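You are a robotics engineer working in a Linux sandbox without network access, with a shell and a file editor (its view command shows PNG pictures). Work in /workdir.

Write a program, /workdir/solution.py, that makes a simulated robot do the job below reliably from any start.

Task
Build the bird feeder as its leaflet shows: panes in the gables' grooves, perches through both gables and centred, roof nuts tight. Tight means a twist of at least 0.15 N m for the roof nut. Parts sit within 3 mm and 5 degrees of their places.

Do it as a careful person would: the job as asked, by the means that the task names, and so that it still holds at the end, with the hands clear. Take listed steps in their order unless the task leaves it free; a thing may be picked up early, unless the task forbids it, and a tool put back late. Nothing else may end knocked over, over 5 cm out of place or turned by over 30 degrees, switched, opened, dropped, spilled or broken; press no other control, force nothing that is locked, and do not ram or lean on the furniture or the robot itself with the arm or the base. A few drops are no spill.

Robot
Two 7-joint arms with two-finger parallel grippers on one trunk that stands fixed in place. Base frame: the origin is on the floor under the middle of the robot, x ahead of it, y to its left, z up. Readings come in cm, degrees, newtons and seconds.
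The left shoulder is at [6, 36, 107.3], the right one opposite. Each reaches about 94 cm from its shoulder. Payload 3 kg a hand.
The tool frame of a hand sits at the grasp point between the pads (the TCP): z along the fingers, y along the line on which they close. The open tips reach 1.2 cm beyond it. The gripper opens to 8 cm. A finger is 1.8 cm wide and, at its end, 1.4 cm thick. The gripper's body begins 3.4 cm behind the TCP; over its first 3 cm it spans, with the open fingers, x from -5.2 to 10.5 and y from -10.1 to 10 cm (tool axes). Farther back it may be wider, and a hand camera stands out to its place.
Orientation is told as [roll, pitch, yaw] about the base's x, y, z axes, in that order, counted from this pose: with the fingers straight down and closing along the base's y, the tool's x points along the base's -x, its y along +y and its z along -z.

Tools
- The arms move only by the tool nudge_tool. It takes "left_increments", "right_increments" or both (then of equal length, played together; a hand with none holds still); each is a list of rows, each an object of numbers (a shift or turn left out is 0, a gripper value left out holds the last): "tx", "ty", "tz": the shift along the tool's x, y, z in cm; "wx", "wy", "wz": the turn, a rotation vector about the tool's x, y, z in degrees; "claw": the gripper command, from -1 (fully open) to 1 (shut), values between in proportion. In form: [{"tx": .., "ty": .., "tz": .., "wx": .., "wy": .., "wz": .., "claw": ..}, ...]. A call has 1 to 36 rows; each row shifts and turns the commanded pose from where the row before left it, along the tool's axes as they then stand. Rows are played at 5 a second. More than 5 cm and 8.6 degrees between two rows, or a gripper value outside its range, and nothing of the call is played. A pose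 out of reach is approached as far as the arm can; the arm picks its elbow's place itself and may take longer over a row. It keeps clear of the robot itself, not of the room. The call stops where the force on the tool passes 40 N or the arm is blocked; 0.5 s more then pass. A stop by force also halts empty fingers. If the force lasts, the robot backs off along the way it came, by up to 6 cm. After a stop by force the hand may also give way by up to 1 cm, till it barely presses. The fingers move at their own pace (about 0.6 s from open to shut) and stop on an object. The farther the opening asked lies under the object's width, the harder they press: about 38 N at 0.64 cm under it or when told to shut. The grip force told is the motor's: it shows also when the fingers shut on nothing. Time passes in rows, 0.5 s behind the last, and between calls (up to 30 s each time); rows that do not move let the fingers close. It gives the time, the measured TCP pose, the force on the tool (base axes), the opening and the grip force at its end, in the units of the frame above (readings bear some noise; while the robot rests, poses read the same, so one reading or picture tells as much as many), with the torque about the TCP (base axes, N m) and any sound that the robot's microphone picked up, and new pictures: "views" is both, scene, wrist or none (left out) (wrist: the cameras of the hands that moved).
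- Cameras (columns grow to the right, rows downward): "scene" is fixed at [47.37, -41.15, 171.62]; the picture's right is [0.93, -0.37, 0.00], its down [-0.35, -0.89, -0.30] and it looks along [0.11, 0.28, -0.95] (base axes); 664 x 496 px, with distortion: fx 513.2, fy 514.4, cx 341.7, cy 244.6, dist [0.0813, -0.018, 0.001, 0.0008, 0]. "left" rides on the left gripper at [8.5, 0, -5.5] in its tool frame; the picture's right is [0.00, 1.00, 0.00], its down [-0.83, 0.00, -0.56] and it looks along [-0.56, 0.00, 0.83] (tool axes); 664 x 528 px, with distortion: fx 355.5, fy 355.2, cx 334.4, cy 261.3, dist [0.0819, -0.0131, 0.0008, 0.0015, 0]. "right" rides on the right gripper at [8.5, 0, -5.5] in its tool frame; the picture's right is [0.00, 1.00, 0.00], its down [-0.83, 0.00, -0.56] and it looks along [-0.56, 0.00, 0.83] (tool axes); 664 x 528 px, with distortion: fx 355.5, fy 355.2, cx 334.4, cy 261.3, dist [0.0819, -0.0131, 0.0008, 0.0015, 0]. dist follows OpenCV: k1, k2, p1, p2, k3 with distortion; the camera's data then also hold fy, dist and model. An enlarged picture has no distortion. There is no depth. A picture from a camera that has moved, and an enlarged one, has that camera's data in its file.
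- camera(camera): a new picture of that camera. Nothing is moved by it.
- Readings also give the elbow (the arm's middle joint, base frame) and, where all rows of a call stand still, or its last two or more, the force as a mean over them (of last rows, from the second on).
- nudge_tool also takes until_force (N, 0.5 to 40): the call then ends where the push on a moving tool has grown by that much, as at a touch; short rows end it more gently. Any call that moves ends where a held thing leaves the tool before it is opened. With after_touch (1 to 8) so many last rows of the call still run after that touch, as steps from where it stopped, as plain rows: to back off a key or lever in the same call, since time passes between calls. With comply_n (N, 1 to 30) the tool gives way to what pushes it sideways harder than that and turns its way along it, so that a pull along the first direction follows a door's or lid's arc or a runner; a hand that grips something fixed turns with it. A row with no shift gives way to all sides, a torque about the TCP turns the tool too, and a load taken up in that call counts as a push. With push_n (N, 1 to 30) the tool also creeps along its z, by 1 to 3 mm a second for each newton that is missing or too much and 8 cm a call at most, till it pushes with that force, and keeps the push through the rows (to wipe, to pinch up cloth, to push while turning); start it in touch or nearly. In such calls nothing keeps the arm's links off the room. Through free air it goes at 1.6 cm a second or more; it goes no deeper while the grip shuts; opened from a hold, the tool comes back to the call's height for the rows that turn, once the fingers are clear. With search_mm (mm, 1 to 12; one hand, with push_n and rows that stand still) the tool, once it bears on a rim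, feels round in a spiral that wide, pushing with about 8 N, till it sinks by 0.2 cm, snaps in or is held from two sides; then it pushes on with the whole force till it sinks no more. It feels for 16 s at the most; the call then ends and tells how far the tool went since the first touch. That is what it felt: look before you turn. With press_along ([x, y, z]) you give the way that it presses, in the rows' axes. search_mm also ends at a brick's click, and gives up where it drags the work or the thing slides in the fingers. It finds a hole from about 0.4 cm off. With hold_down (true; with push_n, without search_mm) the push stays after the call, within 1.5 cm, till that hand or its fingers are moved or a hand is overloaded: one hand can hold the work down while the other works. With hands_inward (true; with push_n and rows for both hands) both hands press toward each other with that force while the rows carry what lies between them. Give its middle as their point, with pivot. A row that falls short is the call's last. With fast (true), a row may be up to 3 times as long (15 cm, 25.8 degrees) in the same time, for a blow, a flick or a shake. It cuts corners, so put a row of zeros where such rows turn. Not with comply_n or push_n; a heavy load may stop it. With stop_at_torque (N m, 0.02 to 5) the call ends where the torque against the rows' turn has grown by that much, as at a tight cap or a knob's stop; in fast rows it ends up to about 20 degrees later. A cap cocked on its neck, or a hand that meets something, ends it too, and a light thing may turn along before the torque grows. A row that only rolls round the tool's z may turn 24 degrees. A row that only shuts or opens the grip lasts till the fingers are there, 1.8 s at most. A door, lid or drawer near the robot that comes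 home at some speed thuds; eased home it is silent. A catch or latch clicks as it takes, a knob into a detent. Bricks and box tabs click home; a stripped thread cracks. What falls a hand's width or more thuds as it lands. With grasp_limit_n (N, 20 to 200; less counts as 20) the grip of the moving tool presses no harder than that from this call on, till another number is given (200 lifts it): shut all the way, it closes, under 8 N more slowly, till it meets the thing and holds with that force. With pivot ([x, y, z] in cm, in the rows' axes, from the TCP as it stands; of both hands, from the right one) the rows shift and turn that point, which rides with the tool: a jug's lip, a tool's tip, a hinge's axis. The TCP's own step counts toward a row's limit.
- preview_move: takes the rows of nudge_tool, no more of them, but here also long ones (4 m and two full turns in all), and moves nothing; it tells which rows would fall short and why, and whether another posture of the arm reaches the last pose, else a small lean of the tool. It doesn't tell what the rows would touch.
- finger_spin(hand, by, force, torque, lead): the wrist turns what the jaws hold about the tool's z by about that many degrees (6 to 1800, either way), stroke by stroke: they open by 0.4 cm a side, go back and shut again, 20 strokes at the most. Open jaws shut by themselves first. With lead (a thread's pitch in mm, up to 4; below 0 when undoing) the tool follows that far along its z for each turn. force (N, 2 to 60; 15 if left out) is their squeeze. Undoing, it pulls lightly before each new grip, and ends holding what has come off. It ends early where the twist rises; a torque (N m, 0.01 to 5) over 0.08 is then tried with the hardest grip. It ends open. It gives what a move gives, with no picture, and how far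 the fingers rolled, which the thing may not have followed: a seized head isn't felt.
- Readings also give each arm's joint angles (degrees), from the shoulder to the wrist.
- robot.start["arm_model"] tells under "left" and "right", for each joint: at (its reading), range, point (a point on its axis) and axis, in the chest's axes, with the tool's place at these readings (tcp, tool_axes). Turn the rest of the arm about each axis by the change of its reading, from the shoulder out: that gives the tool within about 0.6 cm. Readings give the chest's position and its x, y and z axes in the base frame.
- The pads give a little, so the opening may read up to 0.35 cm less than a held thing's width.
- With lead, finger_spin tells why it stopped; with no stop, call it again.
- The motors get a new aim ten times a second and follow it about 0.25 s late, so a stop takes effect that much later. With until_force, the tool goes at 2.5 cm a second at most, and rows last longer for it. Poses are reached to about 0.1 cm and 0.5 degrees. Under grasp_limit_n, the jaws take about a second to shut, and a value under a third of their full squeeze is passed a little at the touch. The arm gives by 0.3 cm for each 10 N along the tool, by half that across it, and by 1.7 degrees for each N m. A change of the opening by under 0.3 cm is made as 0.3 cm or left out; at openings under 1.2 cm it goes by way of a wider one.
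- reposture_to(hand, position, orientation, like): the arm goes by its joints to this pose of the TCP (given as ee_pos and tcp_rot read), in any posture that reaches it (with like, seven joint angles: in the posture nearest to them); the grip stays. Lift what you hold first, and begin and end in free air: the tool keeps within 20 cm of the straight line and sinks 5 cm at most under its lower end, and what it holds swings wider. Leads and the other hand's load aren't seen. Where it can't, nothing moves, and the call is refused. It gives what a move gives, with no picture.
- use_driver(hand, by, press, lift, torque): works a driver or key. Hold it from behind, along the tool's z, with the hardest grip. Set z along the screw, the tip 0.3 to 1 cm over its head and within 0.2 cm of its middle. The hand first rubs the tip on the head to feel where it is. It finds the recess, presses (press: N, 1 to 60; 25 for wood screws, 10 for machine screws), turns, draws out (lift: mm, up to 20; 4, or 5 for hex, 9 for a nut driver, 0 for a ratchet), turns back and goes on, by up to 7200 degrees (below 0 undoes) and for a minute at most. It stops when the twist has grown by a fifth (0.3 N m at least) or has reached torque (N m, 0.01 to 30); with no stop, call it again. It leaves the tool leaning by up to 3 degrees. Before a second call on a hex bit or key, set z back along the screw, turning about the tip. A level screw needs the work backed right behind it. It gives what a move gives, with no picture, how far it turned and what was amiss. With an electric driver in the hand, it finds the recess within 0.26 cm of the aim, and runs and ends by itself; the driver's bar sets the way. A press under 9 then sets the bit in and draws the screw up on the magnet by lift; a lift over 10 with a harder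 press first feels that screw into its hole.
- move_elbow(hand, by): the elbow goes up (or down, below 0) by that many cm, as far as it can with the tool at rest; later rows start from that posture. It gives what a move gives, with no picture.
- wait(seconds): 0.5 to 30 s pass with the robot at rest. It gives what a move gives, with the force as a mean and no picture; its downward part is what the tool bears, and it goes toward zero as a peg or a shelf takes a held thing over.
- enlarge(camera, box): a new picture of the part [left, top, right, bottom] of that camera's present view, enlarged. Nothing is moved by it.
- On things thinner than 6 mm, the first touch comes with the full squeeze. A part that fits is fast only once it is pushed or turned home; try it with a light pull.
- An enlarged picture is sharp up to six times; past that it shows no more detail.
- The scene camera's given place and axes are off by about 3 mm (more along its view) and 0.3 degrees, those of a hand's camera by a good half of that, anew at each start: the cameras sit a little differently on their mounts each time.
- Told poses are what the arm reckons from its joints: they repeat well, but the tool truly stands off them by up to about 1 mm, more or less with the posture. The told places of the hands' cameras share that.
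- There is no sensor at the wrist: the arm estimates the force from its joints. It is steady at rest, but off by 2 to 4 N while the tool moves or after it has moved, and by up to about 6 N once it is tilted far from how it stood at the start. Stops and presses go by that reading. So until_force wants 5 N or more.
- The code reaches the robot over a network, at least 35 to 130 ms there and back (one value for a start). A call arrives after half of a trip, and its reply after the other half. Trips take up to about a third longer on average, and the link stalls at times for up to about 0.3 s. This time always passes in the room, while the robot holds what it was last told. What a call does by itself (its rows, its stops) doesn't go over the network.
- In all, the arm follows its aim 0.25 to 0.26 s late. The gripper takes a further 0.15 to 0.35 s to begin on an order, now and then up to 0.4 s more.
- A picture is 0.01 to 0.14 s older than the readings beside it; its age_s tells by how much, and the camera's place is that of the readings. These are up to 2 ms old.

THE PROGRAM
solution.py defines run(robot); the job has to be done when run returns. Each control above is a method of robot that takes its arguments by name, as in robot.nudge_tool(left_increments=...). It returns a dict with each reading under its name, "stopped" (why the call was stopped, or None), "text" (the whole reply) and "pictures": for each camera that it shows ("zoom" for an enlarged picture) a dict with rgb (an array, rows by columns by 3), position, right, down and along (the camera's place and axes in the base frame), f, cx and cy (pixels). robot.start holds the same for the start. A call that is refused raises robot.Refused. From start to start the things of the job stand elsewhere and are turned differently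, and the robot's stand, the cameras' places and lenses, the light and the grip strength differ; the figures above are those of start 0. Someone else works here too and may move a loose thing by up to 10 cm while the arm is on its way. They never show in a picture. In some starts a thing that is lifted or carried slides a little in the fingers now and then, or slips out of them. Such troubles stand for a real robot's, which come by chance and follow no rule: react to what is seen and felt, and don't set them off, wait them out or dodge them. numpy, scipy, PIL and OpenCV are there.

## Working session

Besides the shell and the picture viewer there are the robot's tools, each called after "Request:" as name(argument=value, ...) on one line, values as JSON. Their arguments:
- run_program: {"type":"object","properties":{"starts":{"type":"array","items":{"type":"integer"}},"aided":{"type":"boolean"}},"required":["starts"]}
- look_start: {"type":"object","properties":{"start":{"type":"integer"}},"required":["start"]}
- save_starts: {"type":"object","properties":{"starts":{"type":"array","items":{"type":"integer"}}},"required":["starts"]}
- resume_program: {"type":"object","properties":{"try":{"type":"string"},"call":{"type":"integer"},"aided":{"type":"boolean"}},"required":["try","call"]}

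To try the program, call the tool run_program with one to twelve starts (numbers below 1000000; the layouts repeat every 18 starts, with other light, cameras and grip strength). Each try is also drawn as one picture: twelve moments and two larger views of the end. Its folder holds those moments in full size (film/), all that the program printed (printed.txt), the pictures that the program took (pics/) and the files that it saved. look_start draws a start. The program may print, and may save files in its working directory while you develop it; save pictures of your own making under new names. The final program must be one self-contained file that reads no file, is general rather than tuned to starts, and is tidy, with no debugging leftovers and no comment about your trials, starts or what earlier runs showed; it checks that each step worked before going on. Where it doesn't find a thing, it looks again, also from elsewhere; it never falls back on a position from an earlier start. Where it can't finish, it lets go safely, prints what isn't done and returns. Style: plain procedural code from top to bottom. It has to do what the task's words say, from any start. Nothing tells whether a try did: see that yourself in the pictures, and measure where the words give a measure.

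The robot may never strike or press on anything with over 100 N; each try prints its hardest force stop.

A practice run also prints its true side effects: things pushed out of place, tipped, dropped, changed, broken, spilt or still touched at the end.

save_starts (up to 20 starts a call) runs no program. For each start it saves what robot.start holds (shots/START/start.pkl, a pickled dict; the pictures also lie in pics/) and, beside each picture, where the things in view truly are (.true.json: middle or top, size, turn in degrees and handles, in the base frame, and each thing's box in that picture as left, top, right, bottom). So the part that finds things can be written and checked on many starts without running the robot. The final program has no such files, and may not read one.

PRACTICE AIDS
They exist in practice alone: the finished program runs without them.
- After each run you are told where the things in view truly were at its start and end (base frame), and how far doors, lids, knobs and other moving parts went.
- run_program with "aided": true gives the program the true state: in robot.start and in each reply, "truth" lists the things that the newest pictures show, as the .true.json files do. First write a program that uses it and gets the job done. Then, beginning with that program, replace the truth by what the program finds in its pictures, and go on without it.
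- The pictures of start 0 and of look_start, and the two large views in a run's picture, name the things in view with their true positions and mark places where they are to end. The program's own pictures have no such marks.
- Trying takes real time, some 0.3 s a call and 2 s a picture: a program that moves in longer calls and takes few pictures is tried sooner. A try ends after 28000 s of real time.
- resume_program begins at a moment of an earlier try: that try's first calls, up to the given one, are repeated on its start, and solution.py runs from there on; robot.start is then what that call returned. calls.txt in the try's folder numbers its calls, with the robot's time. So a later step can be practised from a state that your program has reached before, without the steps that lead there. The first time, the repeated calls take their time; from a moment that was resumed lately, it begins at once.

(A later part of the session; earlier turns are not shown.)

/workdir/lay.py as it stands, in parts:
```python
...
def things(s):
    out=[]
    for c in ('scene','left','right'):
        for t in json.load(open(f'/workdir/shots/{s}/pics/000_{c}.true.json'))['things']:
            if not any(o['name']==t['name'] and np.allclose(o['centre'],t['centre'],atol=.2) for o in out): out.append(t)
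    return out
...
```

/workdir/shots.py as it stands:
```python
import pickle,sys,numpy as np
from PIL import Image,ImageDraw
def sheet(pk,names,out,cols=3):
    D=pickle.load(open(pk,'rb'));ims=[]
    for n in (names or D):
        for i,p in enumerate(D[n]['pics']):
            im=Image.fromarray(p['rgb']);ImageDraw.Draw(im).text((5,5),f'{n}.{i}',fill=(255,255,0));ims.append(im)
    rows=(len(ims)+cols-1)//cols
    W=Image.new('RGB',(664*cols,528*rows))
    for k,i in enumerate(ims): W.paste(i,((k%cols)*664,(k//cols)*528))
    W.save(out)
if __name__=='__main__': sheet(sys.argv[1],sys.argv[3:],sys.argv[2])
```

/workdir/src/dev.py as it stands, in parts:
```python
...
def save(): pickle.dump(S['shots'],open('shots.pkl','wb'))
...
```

View /workdir/pics/a.png

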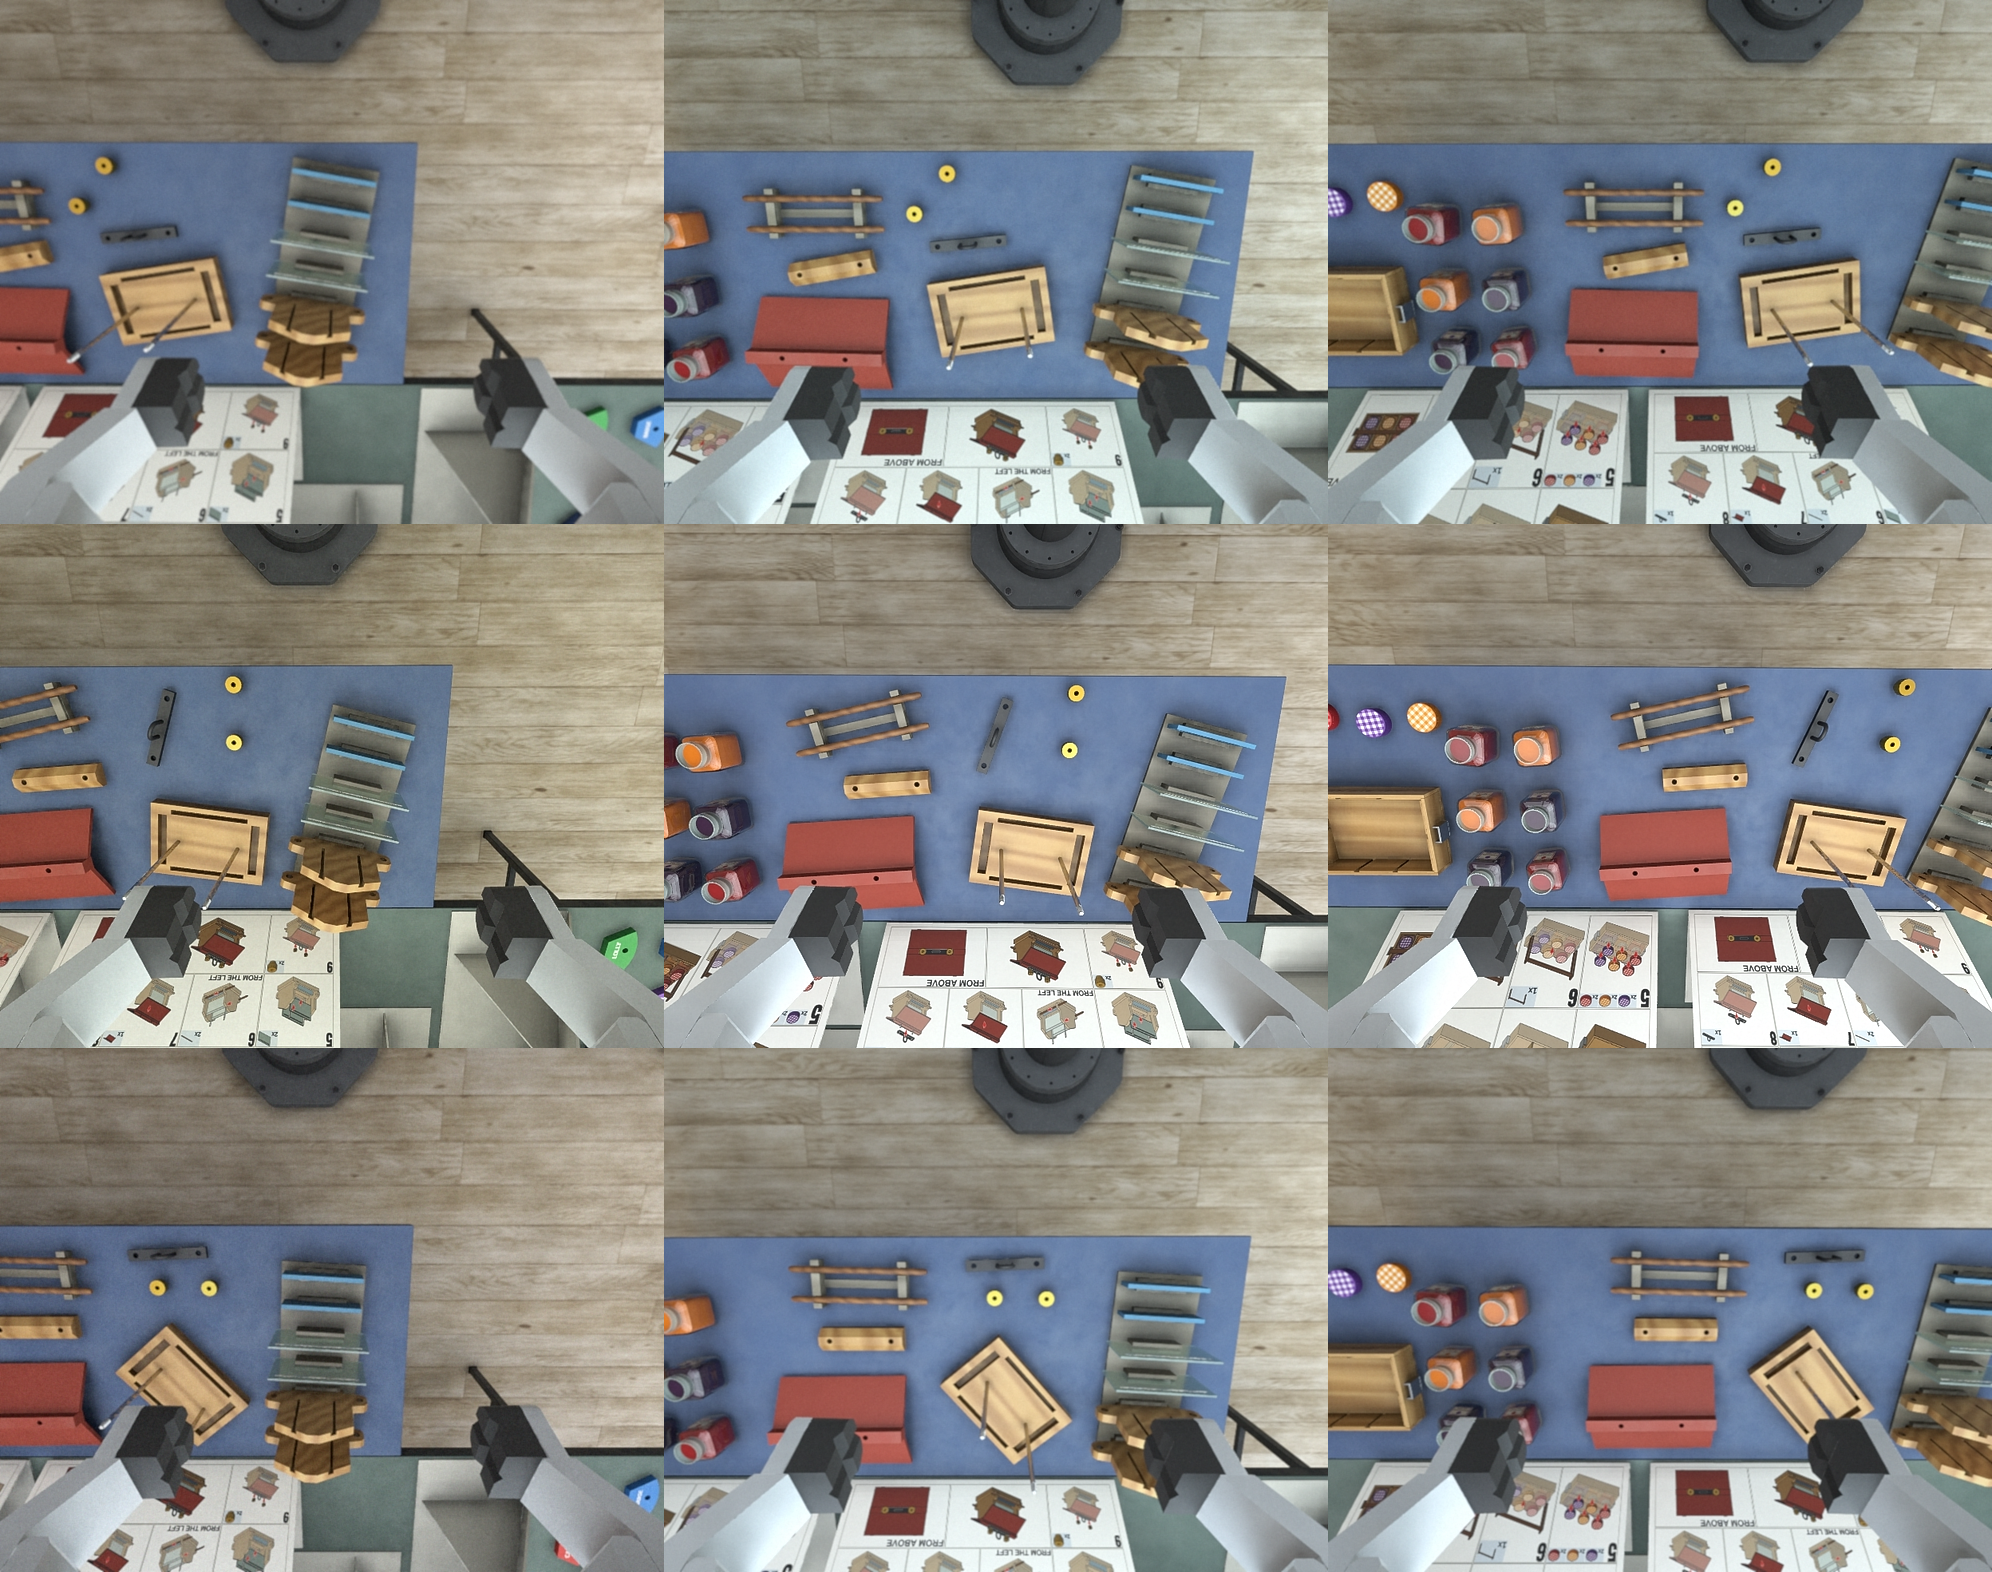

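```bash
cd /workdir; python - <<'E'
import pickle,numpy as np,cv2
np.set_printoptions(precision=2,suppress=True,linewidth=200)
for s in (18,20,22,23):
    D=pickle.load(open(f'runs/008_start{s}/survey.pkl','rb'))
    a,b=D['R0']['pic'],D['R1']['pic']
    sf=cv2.SIFT_create();ka,da=sf.detectAndCompute(a['rgb'],None);kb,db=sf.detectAndCompute(b['rgb'],None)
    P=[]
    for m,n in cv2.BFMatcher().knnMatch(da,db,2):
        if m.distance>.7*n.distance: continue
        A=np.zeros((3,3));B=np.zeros(3);rs=[]
        for p,u in ((a,ka[m.queryIdx].pt),(b,kb[m.trainIdx].pt)):
            d=p['along']+p['right']*(u[0]-p['cx'])/p['f']+p['down']*(u[1]-p['cy'])/p['f'];d/=np.linalg.norm(d);M=np.eye(3)-np.outer(d,d);A+=M;B+=M@p['position'];rs.append((M,p['position']))
        X=np.linalg.solve(A,B)
        if np.linalg.norm(rs[0][0]@(X-rs[0][1]))<.2 and X[0]>85 and X[2]>70: P.append(X)
    P=np.array(P);c=np.polyfit(P[:,2]-74,P[:,0],1)
    print(s,len(P),'x=%.2f*(z-74)+%.1f'%tuple(c),P[:,2].min(),P[:,2].max(),P[:,1].min(),P[:,1].max())
    p=b;col=p['rgb'][:,330].astype(float);bl=(col[:,2]>col[:,0]*1.3)&(col[:,2]>col[:,1]*1.15);v=np.nonzero(bl)[0]
    for vv in (v.min(),v.max()):
        d=p['along']+p['down']*(vv-p['cy'])/p['f'];print('  edge',p['position']+d*(74-p['position'][2])/d[2])
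E
python shots.py runs/003_start1/shots.pkl pics/b.png; python -c "
from PIL import Image; i=Image.open('/workdir/pics/b.png'); print(i.size)"
```

```text
18 43 x=0.55*(z-74)+86.7 75.42892673130581 87.99878272036756 -56.97641526000122 -9.200522898125195
  edge [ 48.37 -14.26  74.  ]
  edge [ 86.28 -14.31  74.  ]
20 21 x=0.51*(z-74)+86.7 79.6033672801682 87.81189905047005 -41.074156167617765 5.479574393546086
  edge [ 48.37 -13.81  74.  ]
  edge [ 85.9  -13.97  74.  ]
22 30 x=0.38*(z-74)+92.1 76.46423489951958 85.79578917517381 -32.538828981064704 -8.044512054372957
  edge [ 53.24 -14.05  74.  ]
  edge [ 91.04 -14.21  74.  ]
23 32 x=0.43*(z-74)+87.6 75.82132171230049 87.83236105460558 -46.151239122075644 7.59594842247845
  edge [ 48.02 -13.95  74.  ]
  edge [ 85.61 -14.15  74.  ]
(1992, 2112)
```

View /workdir/pics/b.png

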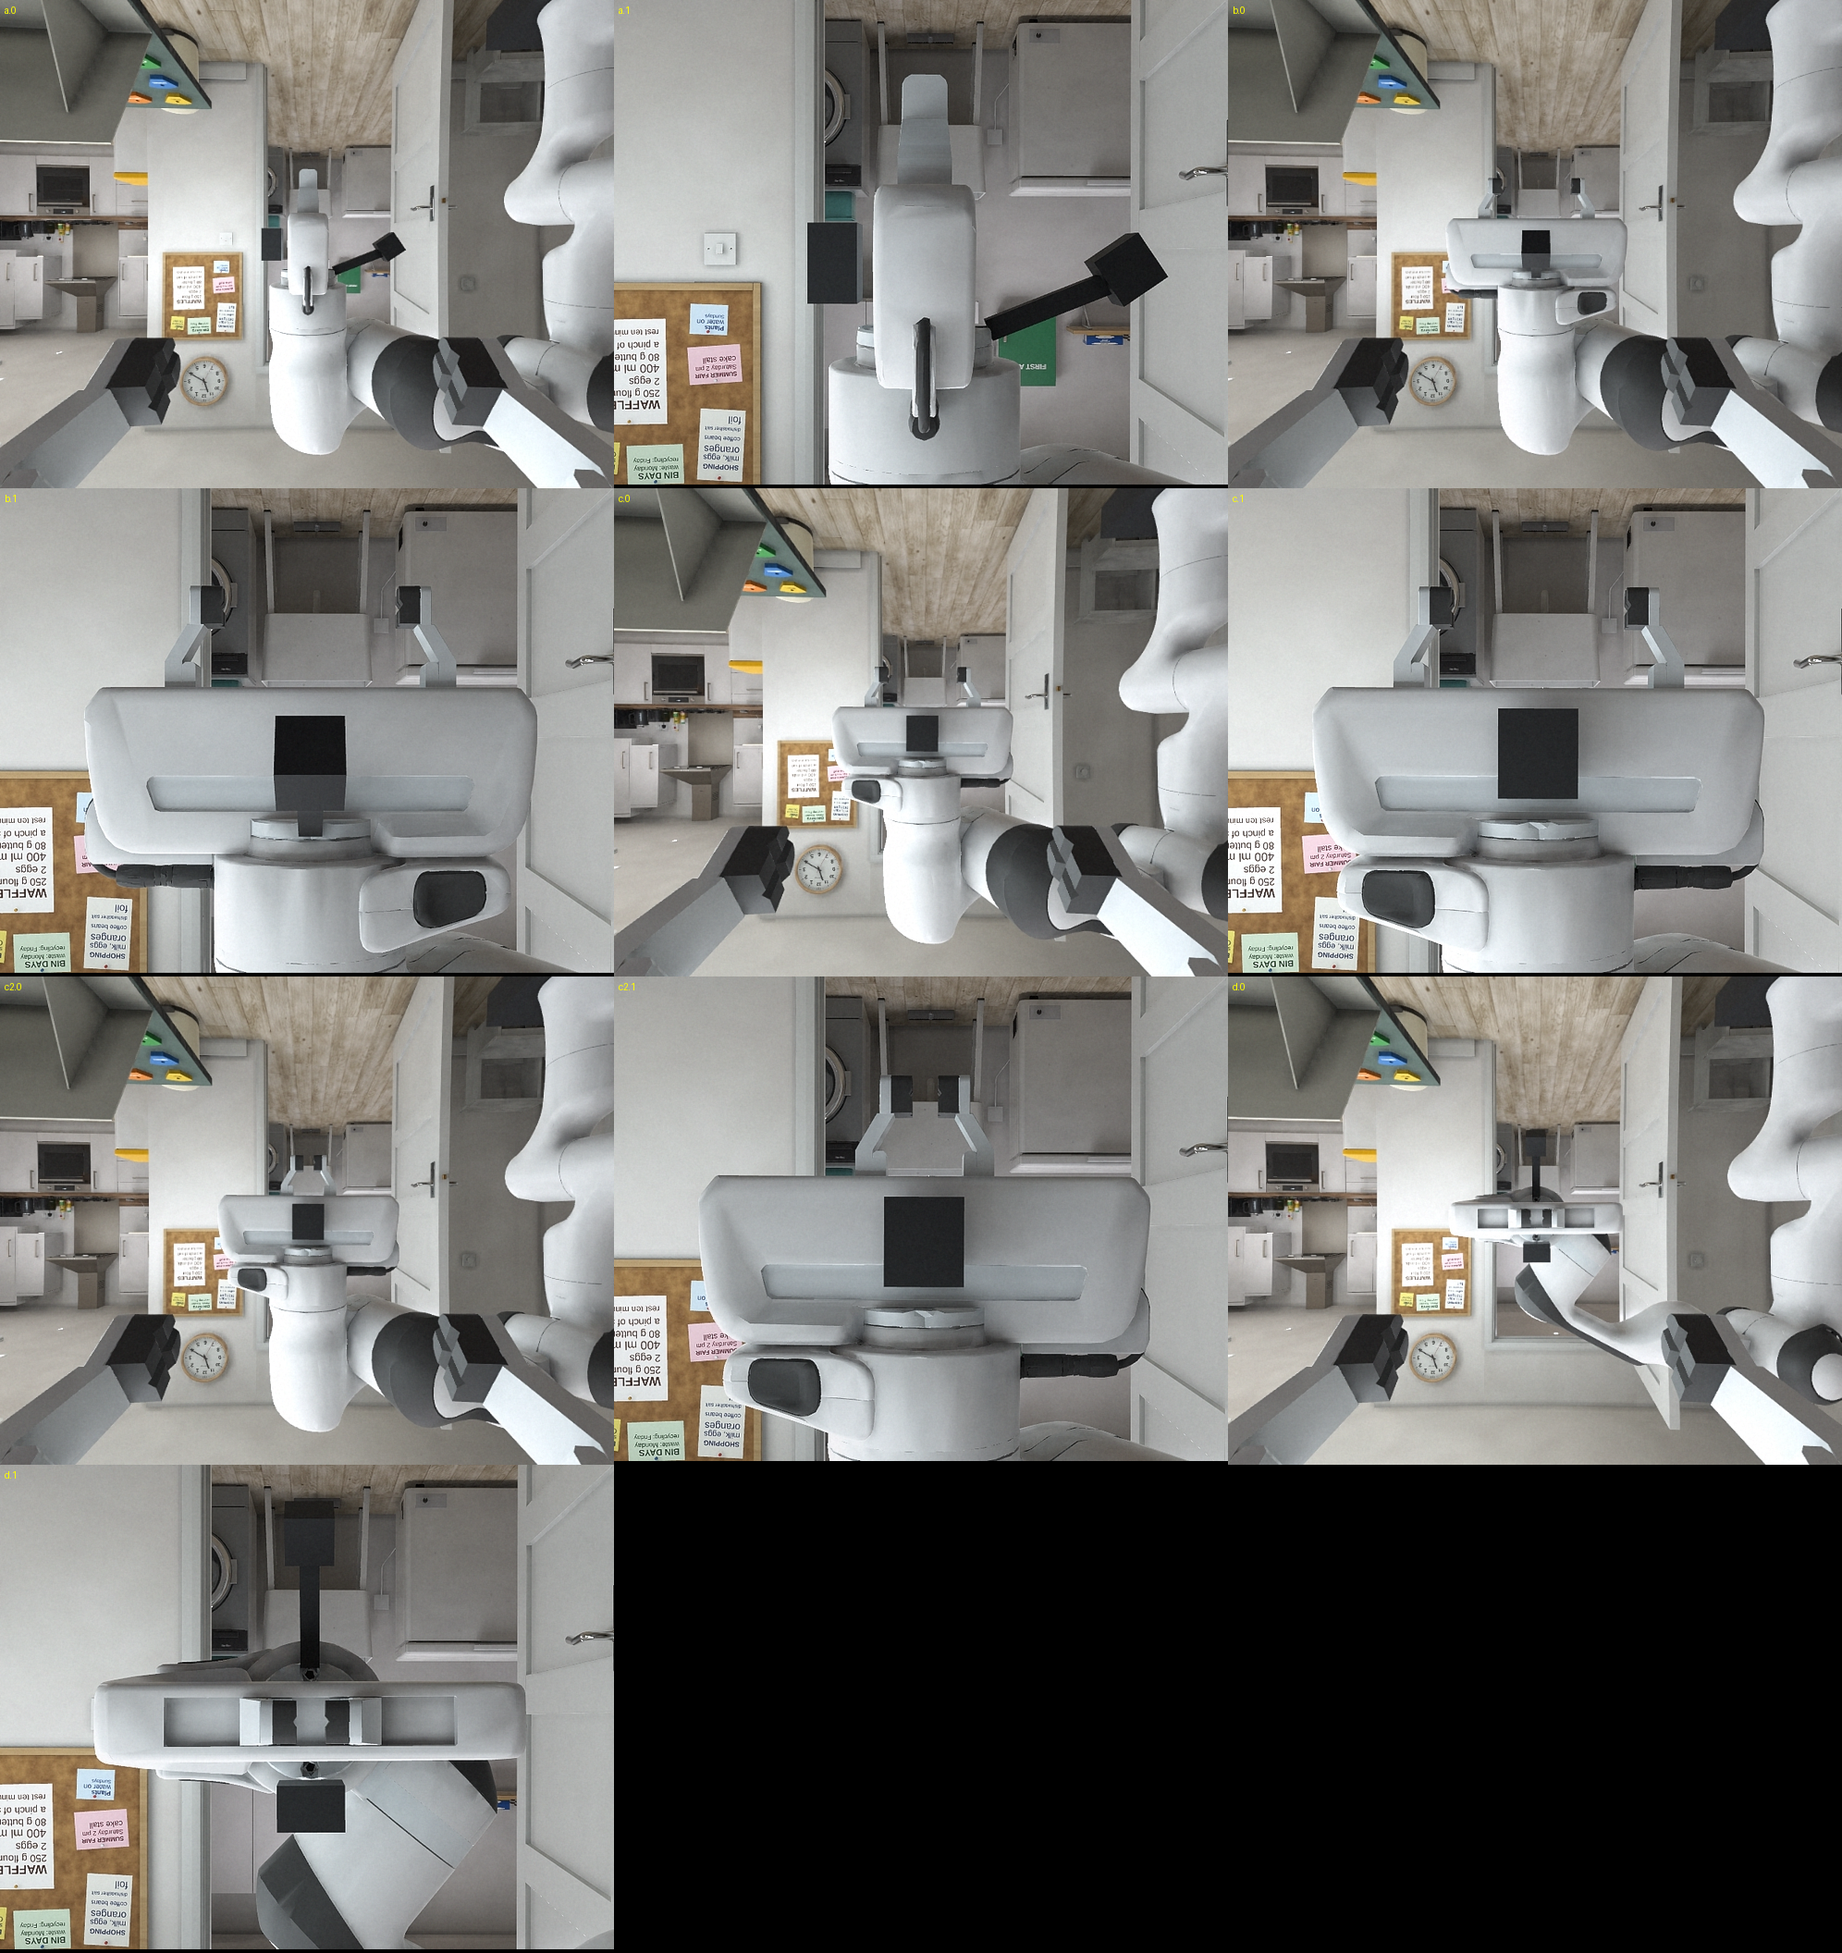

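```bash
cd /workdir; python - <<'E'
import pickle,numpy as np
from PIL import Image
D=pickle.load(open('runs/004_start1/shots.pkl','rb'))
ims=[np.pad(D[n]['pics'][0]['rgb'],((0,528-D[n]['pics'][0]['rgb'].shape[0]),(0,0),(0,0))) for n in ('p1','p2','s1','s2','w2','g3')]
Image.fromarray(np.vstack([np.hstack(ims[:3]),np.hstack(ims[3:])])).save('pics/a.png')
E
```

```text
(no output)
```

View /workdir/pics/a.png

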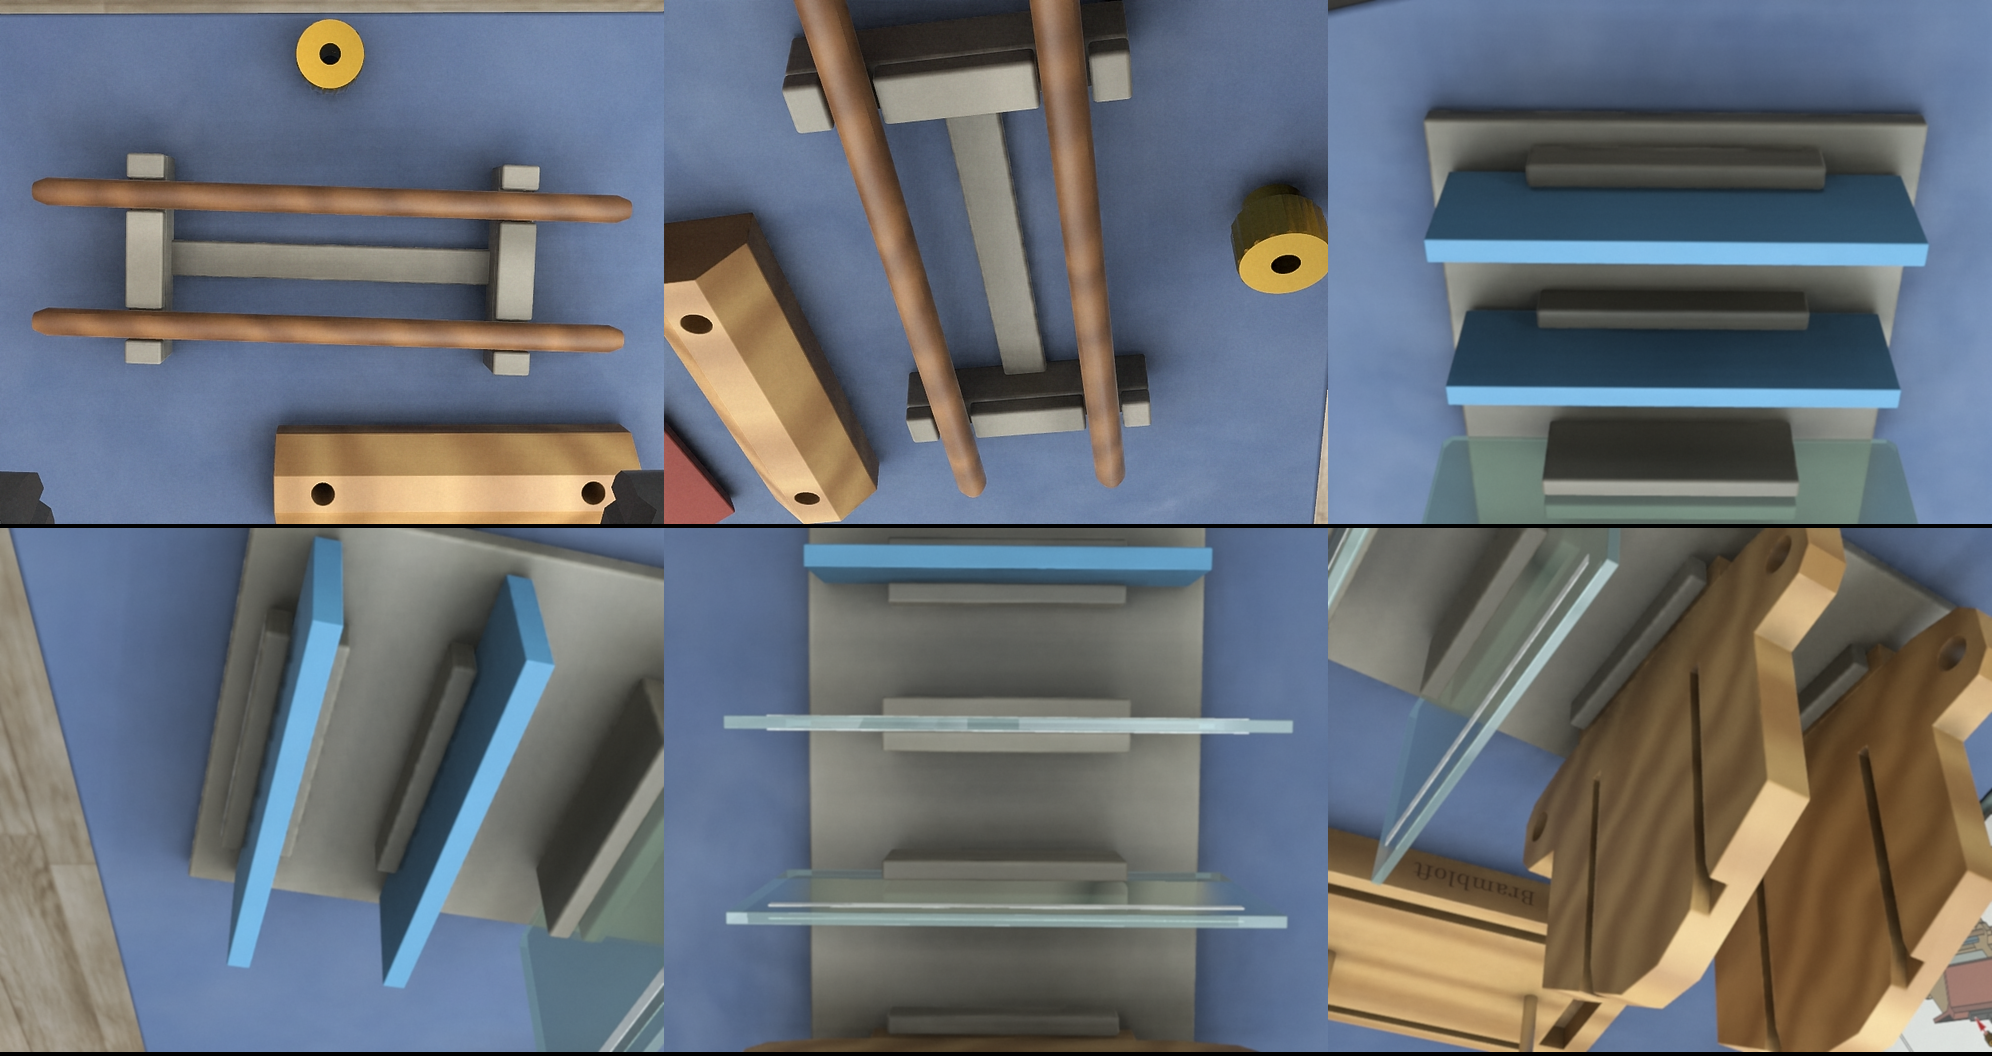

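```bash
mkdir -p /workdir/p; cd /workdir; cat > p/10_geometry.py <<'E'
"""Builds the bird feeder of the leaflet.

Things are found by fitting their edges to the pictures of the hand cameras. One hand carries a part to
just before its seat, the other hand's camera measures it against the feeder, and it is slid home under a
force limit and checked. Lengths are in cm, angles in degrees, poses are 4 x 4 matrices in the base frame.
"""
import cv2
import numpy as np
from scipy.spatial import ConvexHull
from scipy.spatial.transform import Rotation

TABLE = 74.0
HANDS = ('left', 'right')
OTHER = {'left': 'right', 'right': 'left'}
SIDE = {'left': 1, 'right': -1}
RANDOM = np.random.default_rng(0)

STATE = {}      # the robot, its newest readings and what is known of the table
AIM = {}        # hand: commanded pose
MOUNT = {}      # hand: correction of its camera's pose
WORLD = {}      # thing: pose
HELD = {}       # hand: (thing, its pose in the tool frame)
SEATED = {}     # part: its pose in the frame of the feeder's floor


class Trouble(Exception):
    """A step that did not work."""


# ---------------------------------------------------------------- geometry

def frame(at=(0, 0, 0), turn=(0, 0, 0)):
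    """The pose with this position and rotation vector; both may be arrays of many."""
    pose = np.tile(np.eye(4), np.broadcast_shapes(np.shape(at), np.shape(turn))[:-1] + (1, 1))
    pose[..., :3, :3] = Rotation.from_rotvec(np.radians(turn)).as_matrix()
    pose[..., :3, 3] = at
    return pose


def inv(pose):
    return np.linalg.inv(pose)


def carry(pose, points):
    return points @ np.swapaxes(pose[..., :3, :3], -1, -2) + pose[..., None, :3, 3]


def unit(vectors):
    return vectors / (np.linalg.norm(vectors, axis=-1, keepdims=True) + 1e-12)


def rotation_of(pose):
    return np.degrees(Rotation.from_matrix(pose[:3, :3]).as_rotvec())


def yaw_of(pose):
    return np.degrees(np.arctan2(pose[1, 0], pose[0, 0]))


def wrap(angle):
    return (angle + 180) % 360 - 180


def shifted(pose, by):
    return frame(by) @ pose


def raised(pose, by):
    return shifted(pose, (0, 0, by))


def apart(a, b):
    """Distance and angle between two poses."""
    return np.linalg.norm(a[:3, 3] - b[:3, 3]), np.linalg.norm(rotation_of(inv(a) @ b))


DOWN = frame(turn=(0, 180, 0))      # fingers straight down
HALF_TURN = frame(turn=(0, 0, 180))


# ---------------------------------------------------------------- shapes
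# An edge sample is a row of: point, direction, and the signed radius by which a round thing's outline
# stands off its axis. A solid is the list of corners of a convex piece.

def line(a, b, radius=0.0, end_radius=None):
    a, b = np.array(a, float), np.array(b, float)
    count = max(3, int(np.linalg.norm(b - a) / 0.35))
    part = (np.arange(count)[:, None] + 1) / (count + 1)
    radii = radius + part * (0 if end_radius is None else end_radius - radius)
    return np.hstack([a + (b - a) * part, np.tile(unit(b - a), (count, 1)), radii])


def outline(corners):
    return np.vstack([line(a, b) for a, b in zip(corners, corners[1:] + corners[:1])])


def oblong(x0, x1, y0, y1, z):
    return outline([(x0, y0, z), (x1, y0, z), (x1, y1, z), (x0, y1, z)])


def ring(centre, axis, radius, count=20):
    angle = np.linspace(0, 2 * np.pi, count, endpoint=False)[:, None]
    u, v = np.eye(3)[(axis + 1) % 3], np.eye(3)[(axis + 2) % 3]
    return np.hstack([centre + radius * (np.cos(angle) * u + np.sin(angle) * v),
                      np.cos(angle) * v - np.sin(angle) * u, 0 * angle])


def round_sides(a, b, radius, end_radius=None):
    end_radius = radius if end_radius is None else end_radius
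    return np.vstack([line(a, b, radius, end_radius), line(a, b, -radius, -end_radius)])


def cylinder(a, b, radius):
    axis = int(np.argmax(np.abs(np.subtract(b, a))))
    return np.vstack([ring(a, axis, radius, 10)[:, :3], ring(b, axis, radius, 10)[:, :3]])


def prism(profile, axis, half):
    """The corners of a profile that is drawn out along an axis, one face after the other."""
    return np.array([np.insert(np.array(p, float), axis, end) for end in (-half, half) for p in profile])


def block(x0, x1, y0, y1, z0, z1):
    return prism([(y0, z0), (y1, z0), (y1, z1), (y0, z1)], 0, (x1 - x0) / 2) + ((x0 + x1) / 2, 0, 0)


def prism_edges(corners):
    near, far = (list(face) for face in np.split(corners, 2))
    return np.vstack([outline(near), outline(far)] + [line(a, b) for a, b in zip(near, far)])


def mirrored(half):
    return half + [(-a, b) for a, b in half[::-1]]


def surface(corners, step=0.6):
    """Points all over a convex solid."""
    points = []
    for a, b, c in corners[ConvexHull(corners).simplices]:
        count = int(max(np.linalg.norm(b - a), np.linalg.norm(c - a), np.linalg.norm(c - b)) / step * 2) + 1
        i, j = np.triu_indices(count + 1)
        points.append(a + np.outer(i, b - a) / count + np.outer(count - j, c - a) / count)
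    points = np.vstack(points)
    return np.vstack([corners, points[np.unique(np.round(points / step), axis=0, return_index=True)[1]]])


def faces(corners):
    """The planes that bound a convex solid."""
    return np.unique(np.round(ConvexHull(corners).equations, 5), axis=0)


def shape(edges, solids, opaque=True):
    return {'edges': np.vstack(edges), 'corners': np.vstack(solids),
            'faces': [faces(s) for s in solids] if opaque else [],
            'cloud': np.vstack([surface(s) for s in solids])}


def floor_shape():
    solids = [block(-8.5, 8.5, -5.7, 5.7, 0, 2)]
    edges = [prism_edges(solids[0])]
    for s in (-1, 1):
        edges += [oblong(6.15 * s, 7.45 * s, -4.05, 4.05, 2), oblong(-5.55, 5.55, 4.25 * s, 4.95 * s, 2),
                  round_sides((ROD_X * s, 0, 2), (ROD_X * s, 0, ROD_TOP - 0.1), 0.3),
                  ring((ROD_X * s, 0, ROD_TOP), 2, 0.2, 10)]
        solids.append(cylinder((ROD_X * s, 0, 2), (ROD_X * s, 0, ROD_TOP - 0.1), 0.29))
    return shape(edges, solids)


def ramp_shape():
    solid = prism(mirrored([(1.7, 0), (1.7, 1), (0.6, 2)]), 0, 6)
    return shape([prism_edges(solid)] + [ring((x, 0, 2), 2, 0.38) for x in (-ROD_X, ROD_X)], [solid])


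def fence_shape():
    solid = block(-5.5, 5.5, -0.3, 0.3, 0.08, 3.2)
    return shape([prism_edges(solid)], [solid])


def gable_shape():
    ear = [(5.2, 1.1), (7, 1.5), (7.5, 2.1), (7.5, 3.7), (7, 4.3), (5.2, 4.7)]
    edges = [prism_edges(prism(mirrored([(4, 0.08), (4, 1.1)] + ear + [(5.2, 9.55), (0.8, 11.9)]), 1, 0.6))]
    solids = [prism(mirrored([(5.2, 1.1), (5.2, 9.55), (0.8, 11.9)]), 1, 0.6), block(-4, 4, -0.6, 0.6, 0.08, 1.1)]
    for s in (-1, 1):
        solids.append(prism([(s * x, z) for x, z in ear], 1, 0.6))
        edges += [ring((6.4 * s, y, 2.9), 1, 0.53) for y in (-0.6, 0.6)]
        edges += [line((x * s, 0.6, 3.5), (x * s, 0.6, 10)) for x in (2.4, 2.8)]
    return shape(edges, solids)


def pane_shape():
    solid = prism(mirrored([(6.4, 0), (6.6, 0.28), (6.6, 7)]), 1, 0.15)
    stripes = [line((-5.8, y, z), (5.8, y, z))[::2] for y in (-0.16, 0.16) for z in (5.9, 6.23)]
    return shape([prism_edges(solid)] + stripes, [solid], opaque=False)


def perch_shape():
    edges = [round_sides((-9, 0, 0), (9, 0, 0), 0.45)]
    solid = [cylinder((-9, 0, 0), (9, 0, 0), 0.44), cylinder((-9.5, 0, 0), (9.5, 0, 0), 0.29)]
    for s in (-1, 1):
        edges += [round_sides((9 * s, 0, 0), (9.5 * s, 0, 0), 0.45, 0.3), ring((9.5 * s, 0, 0), 0, 0.3)]
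    return shape(edges, [np.vstack(solid)])


def roof_shape():
    half = [(0.9, 3.17), (7.06, 0), (7.38, 0.48), (0.9, 3.96), (0.9, 5.2)]
    solids = [block(-9.5, 9.5, -0.9, 0.9, 3.17, 5.2)]
    solids += [prism([(s * y, z) for y, z in half[:4]], 0, 9.5) for s in (-1, 1)]
    holes = [ring((x, 0, 5.2), 2, 0.38) for x in (-ROD_X, ROD_X)]
    return shape([prism_edges(prism(mirrored(half), 0, 9.5))] + holes, solids)


def bar_shape():
    solids = [block(-5.5, 5.5, -0.8, 0.8, 0, 0.8), cylinder((-1.1, 0, 3.7), (1.1, 0, 3.7), 0.3)]
    edges = [prism_edges(solids[0])]
    for s in (-1, 1):
        edges += [ring((ROD_X * s, 0, 0.8), 2, 0.39), round_sides((1.1 * s, 0, 0.9), (1.1 * s, 0, 2.8), 0.3)]
        solids.append(cylinder((1.1 * s, 0, 0.8), (1.1 * s, 0, 3.7), 0.29))
    return shape(edges, solids)


def nut_shape():
    edges = [ring((0, 0, 1.9), 2, 1.05, 48), ring((0, 0, 1.9), 2, 0.335), ring((0, 0, 0.6), 2, 1.1, 24),
             ring((0, 0, 0), 2, 0.73), round_sides((0, 0, 0.6), (0, 0, 1.8), 1.1),
             round_sides((0, 0, 0), (0, 0, 0.6), 0.73)]
    return shape(edges, [cylinder((0, 0, 0.6), (0, 0, 1.9), 1.08), cylinder((0, 0, 0), (0, 0, 0.6), 0.72)])


def rack_shape():
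    solids = [block(-13.95, 13.95, -6, 6, 0, 0.6)]
    for name, x in RACK_SLOTS.items():
        half, top = {'fence': (0.35, 1.5), 'pane': (0.2, 3), 'gable': (0.65, 1.5)}[name.split()[0]]
        solids += [block(x + s * half, x + s * (half + 0.5), -3.1, 3.1, 0.6, top) for s in (-1, 1)]
    return shape([prism_edges(solids[0])], solids)


def rest_shape():
    solids = [block(x - 0.6, x + 0.6, y0, y1, 0, 1.7) for x in (-6, 6)
              for y0, y1 in ((-3.4, -2.6), (-1.6, 1.6), (2.6, 3.4))] + [block(-5.4, 5.4, -0.6, 0.6, 0, 0.5)]
    return shape([prism_edges(s) for s in solids], solids)


ROD_X, ROD_TOP = 4.4, 16.57
RACK_SLOTS = {'fence 1': -12.42, 'fence 2': -8.22, 'pane 1': -3.71, 'pane 2': 0.92, 'gable 1': 6.36, 'gable 2': 12.3}
SHAPES = {'floor': floor_shape(), 'ramp': ramp_shape(), 'fence': fence_shape(), 'gable': gable_shape(),
          'pane': pane_shape(), 'perch': perch_shape(), 'roof': roof_shape(), 'bar': bar_shape(),
          'nut': nut_shape(), 'rack': rack_shape(), 'rest': rest_shape()}


def kind_of(name):
    return name.split()[0]


def shape_of(name):
    return SHAPES[kind_of(name)]


def hand_boxes(opening):
    """The hand as boxes (x0, x1, y0, y1, z0, z1) in the tool frame; the first four are the fingers."""
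    y = opening / 2
    return np.array([(-0.9, 0.9, y, y + 1.45, -0.9, 1.2), (-0.9, 0.9, -y - 1.45, -y, -0.9, 1.2),
                     (-1.1, 1.1, y + 0.5, y + 2.7, -3.4, -0.9), (-1.1, 1.1, -y - 2.7, -y - 0.5, -3.4, -0.9),
                     (-1.85, 1.85, -10.3, 10.3, -5.5, -3.4), (-2.3, 2.3, -10.3, 10.3, -7.5, -5.5),
                     (-3.2, 3.2, -10.3, 10.3, -10.3, -7.5), (-4.5, 4.5, -4.5, 4.5, -24, -10.3),
                     (-3, 3, -10.3, 10.3, -15, -10.3), (-5.2, -2.9, -1.6, 1.6, -8.2, -4.6),
                     (7.5, 10.7, -1.2, 1.2, -8.4, -5), (3, 7.6, -0.5, 0.5, -9.5, -6.6)])

E
python - <<'E'
import sys,time,pickle
t=time.time();exec(open('/workdir/p/10_geometry.py').read());print(time.time()-t,{k:(len(v['edges']),len(v['cloud'])) for k,v in SHAPES.items()})
sys.path.insert(0,'/workdir');import lay
np.set_printoptions(precision=2,suppress=True,linewidth=200)
loc={'feeder floor':[(0,2,2),(3,-2,2),(-3,2,2),(0,-3,2)],'roof':[(0,4,2.3),(0,-4,2.3),(2,0,5.2)],'seed ramp':[(0,0,2),(0,1.1,1.5),(0,-1.1,1.5)],'hanger bar':[(3,0,.8),(-3,0,.8)],'roof nut':[(.7,0,1.9),(-.7,0,1.9)],'perch':[(0,0,1.7),(3,0,1.7)],'seed fence':[(0,0,3.8),(3,0,3.8)],'board rack':[(0,5.8,.6),(0,2,.6)],'dowel rest':[(6,0,1.7),(0,0,.5)],'gable':[(0,0,12.5),(0,3,11.3)]}
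acc={}
for s in range(18,27):
    D=pickle.load(open(f'/workdir/runs/008_start{s}/survey.pkl','rb'))
    for k in ('L0','R1'):
        p=D[k]['pic'];img=np.log(p['rgb'].astype(float)+8)
        def look(P):
            d=P-p['position'];z=d@p['along'];u=(p['cx']+p['f']*(d@p['right'])/z).round().astype(int);v=(p['cy']+p['f']*(d@p['down'])/z).round().astype(int)
            ok=(u>=0)&(u<664)&(v>=0)&(v<350);return img[v[ok],u[ok]]
        G=np.stack(np.meshgrid(np.arange(55,84.),np.arange(-45,15.),[74.]),-1).reshape(-1,3);c=look(G);b=c[:,2]-c[:,0]>.25;tab=np.median(c[b],0)
        f=lambda c:np.c_[c[:,0]-c[:,1],c[:,2]-c[:,1],c.mean(1)]
        acc.setdefault('tableabs',[]).append(f(tab[None]));acc.setdefault('table',[]).append(f(c[b]-tab))
        for t in lay.things(s-18):
            if t['name'] in loc: acc.setdefault(t['name'],[]).append(f(look(carry(frame((*t['centre'][:2],74),(0,0,t['yaw'])),np.array(loc[t['name']],float)))-tab))
for k,v in acc.items(): v=np.vstack(v);print(k,len(v),*np.percentile(v,[3,50,97],axis=0).T)
E
```

```text
1.4956259727478027 {'floor': (764, 1558), 'ramp': (296, 406), 'fence': (168, 142), 'gable': (476, 1028), 'pane': (320, 311), 'perch': (154, 168), 'roof': (784, 2436), 'bar': (212, 218), 'nut': (124, 116), 'rack': (464, 2771), 'rest': (432, 454)}
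tableabs 18 [-0.2  -0.16 -0.1 ] [0.18 0.22 0.25] [4.72 4.84 4.93]
table 11544 [-0.04  0.    0.04] [-0.06 -0.01  0.02] [-0.45  0.    0.1 ]
feeder floor 68 [0.29 0.33 0.37] [-0.55 -0.51 -0.47] [0.24 0.34 0.41]
gable 9 [0.33 0.34 0.36] [-0.59 -0.55 -0.48] [0.32 0.39 0.45]
seed fence 72 [-0.23 -0.17  0.  ] [-0.15 -0.07 -0.04] [-0.57  0.25  0.32]
perch 44 [0.3  0.42 0.45] [-0.56 -0.49 -0.26] [-0.49 -0.07  0.08]
seed ramp 49 [0.3  0.37 0.42] [-0.68 -0.63 -0.4 ] [-0.12  0.22  0.36]
roof 16 [0.71 0.82 0.84] [-0.39 -0.35 -0.31] [-0.29 -0.23 -0.03]
hanger bar 36 [0.12 0.14 0.15] [-0.23 -0.2  -0.18] [-0.39 -0.24 -0.13]
roof nut 52 [0.17 0.28 0.37] [-1.09 -0.89 -0.53] [0.  0.3 0.5]
board rack 31 [0.05 0.13 0.33] [-0.46 -0.34 -0.31] [-0.9  -0.38 -0.07]
dowel rest 22 [0.16 0.18 0.2 ] [-0.35 -0.32 -0.27] [-0.03  0.09  0.21]
```

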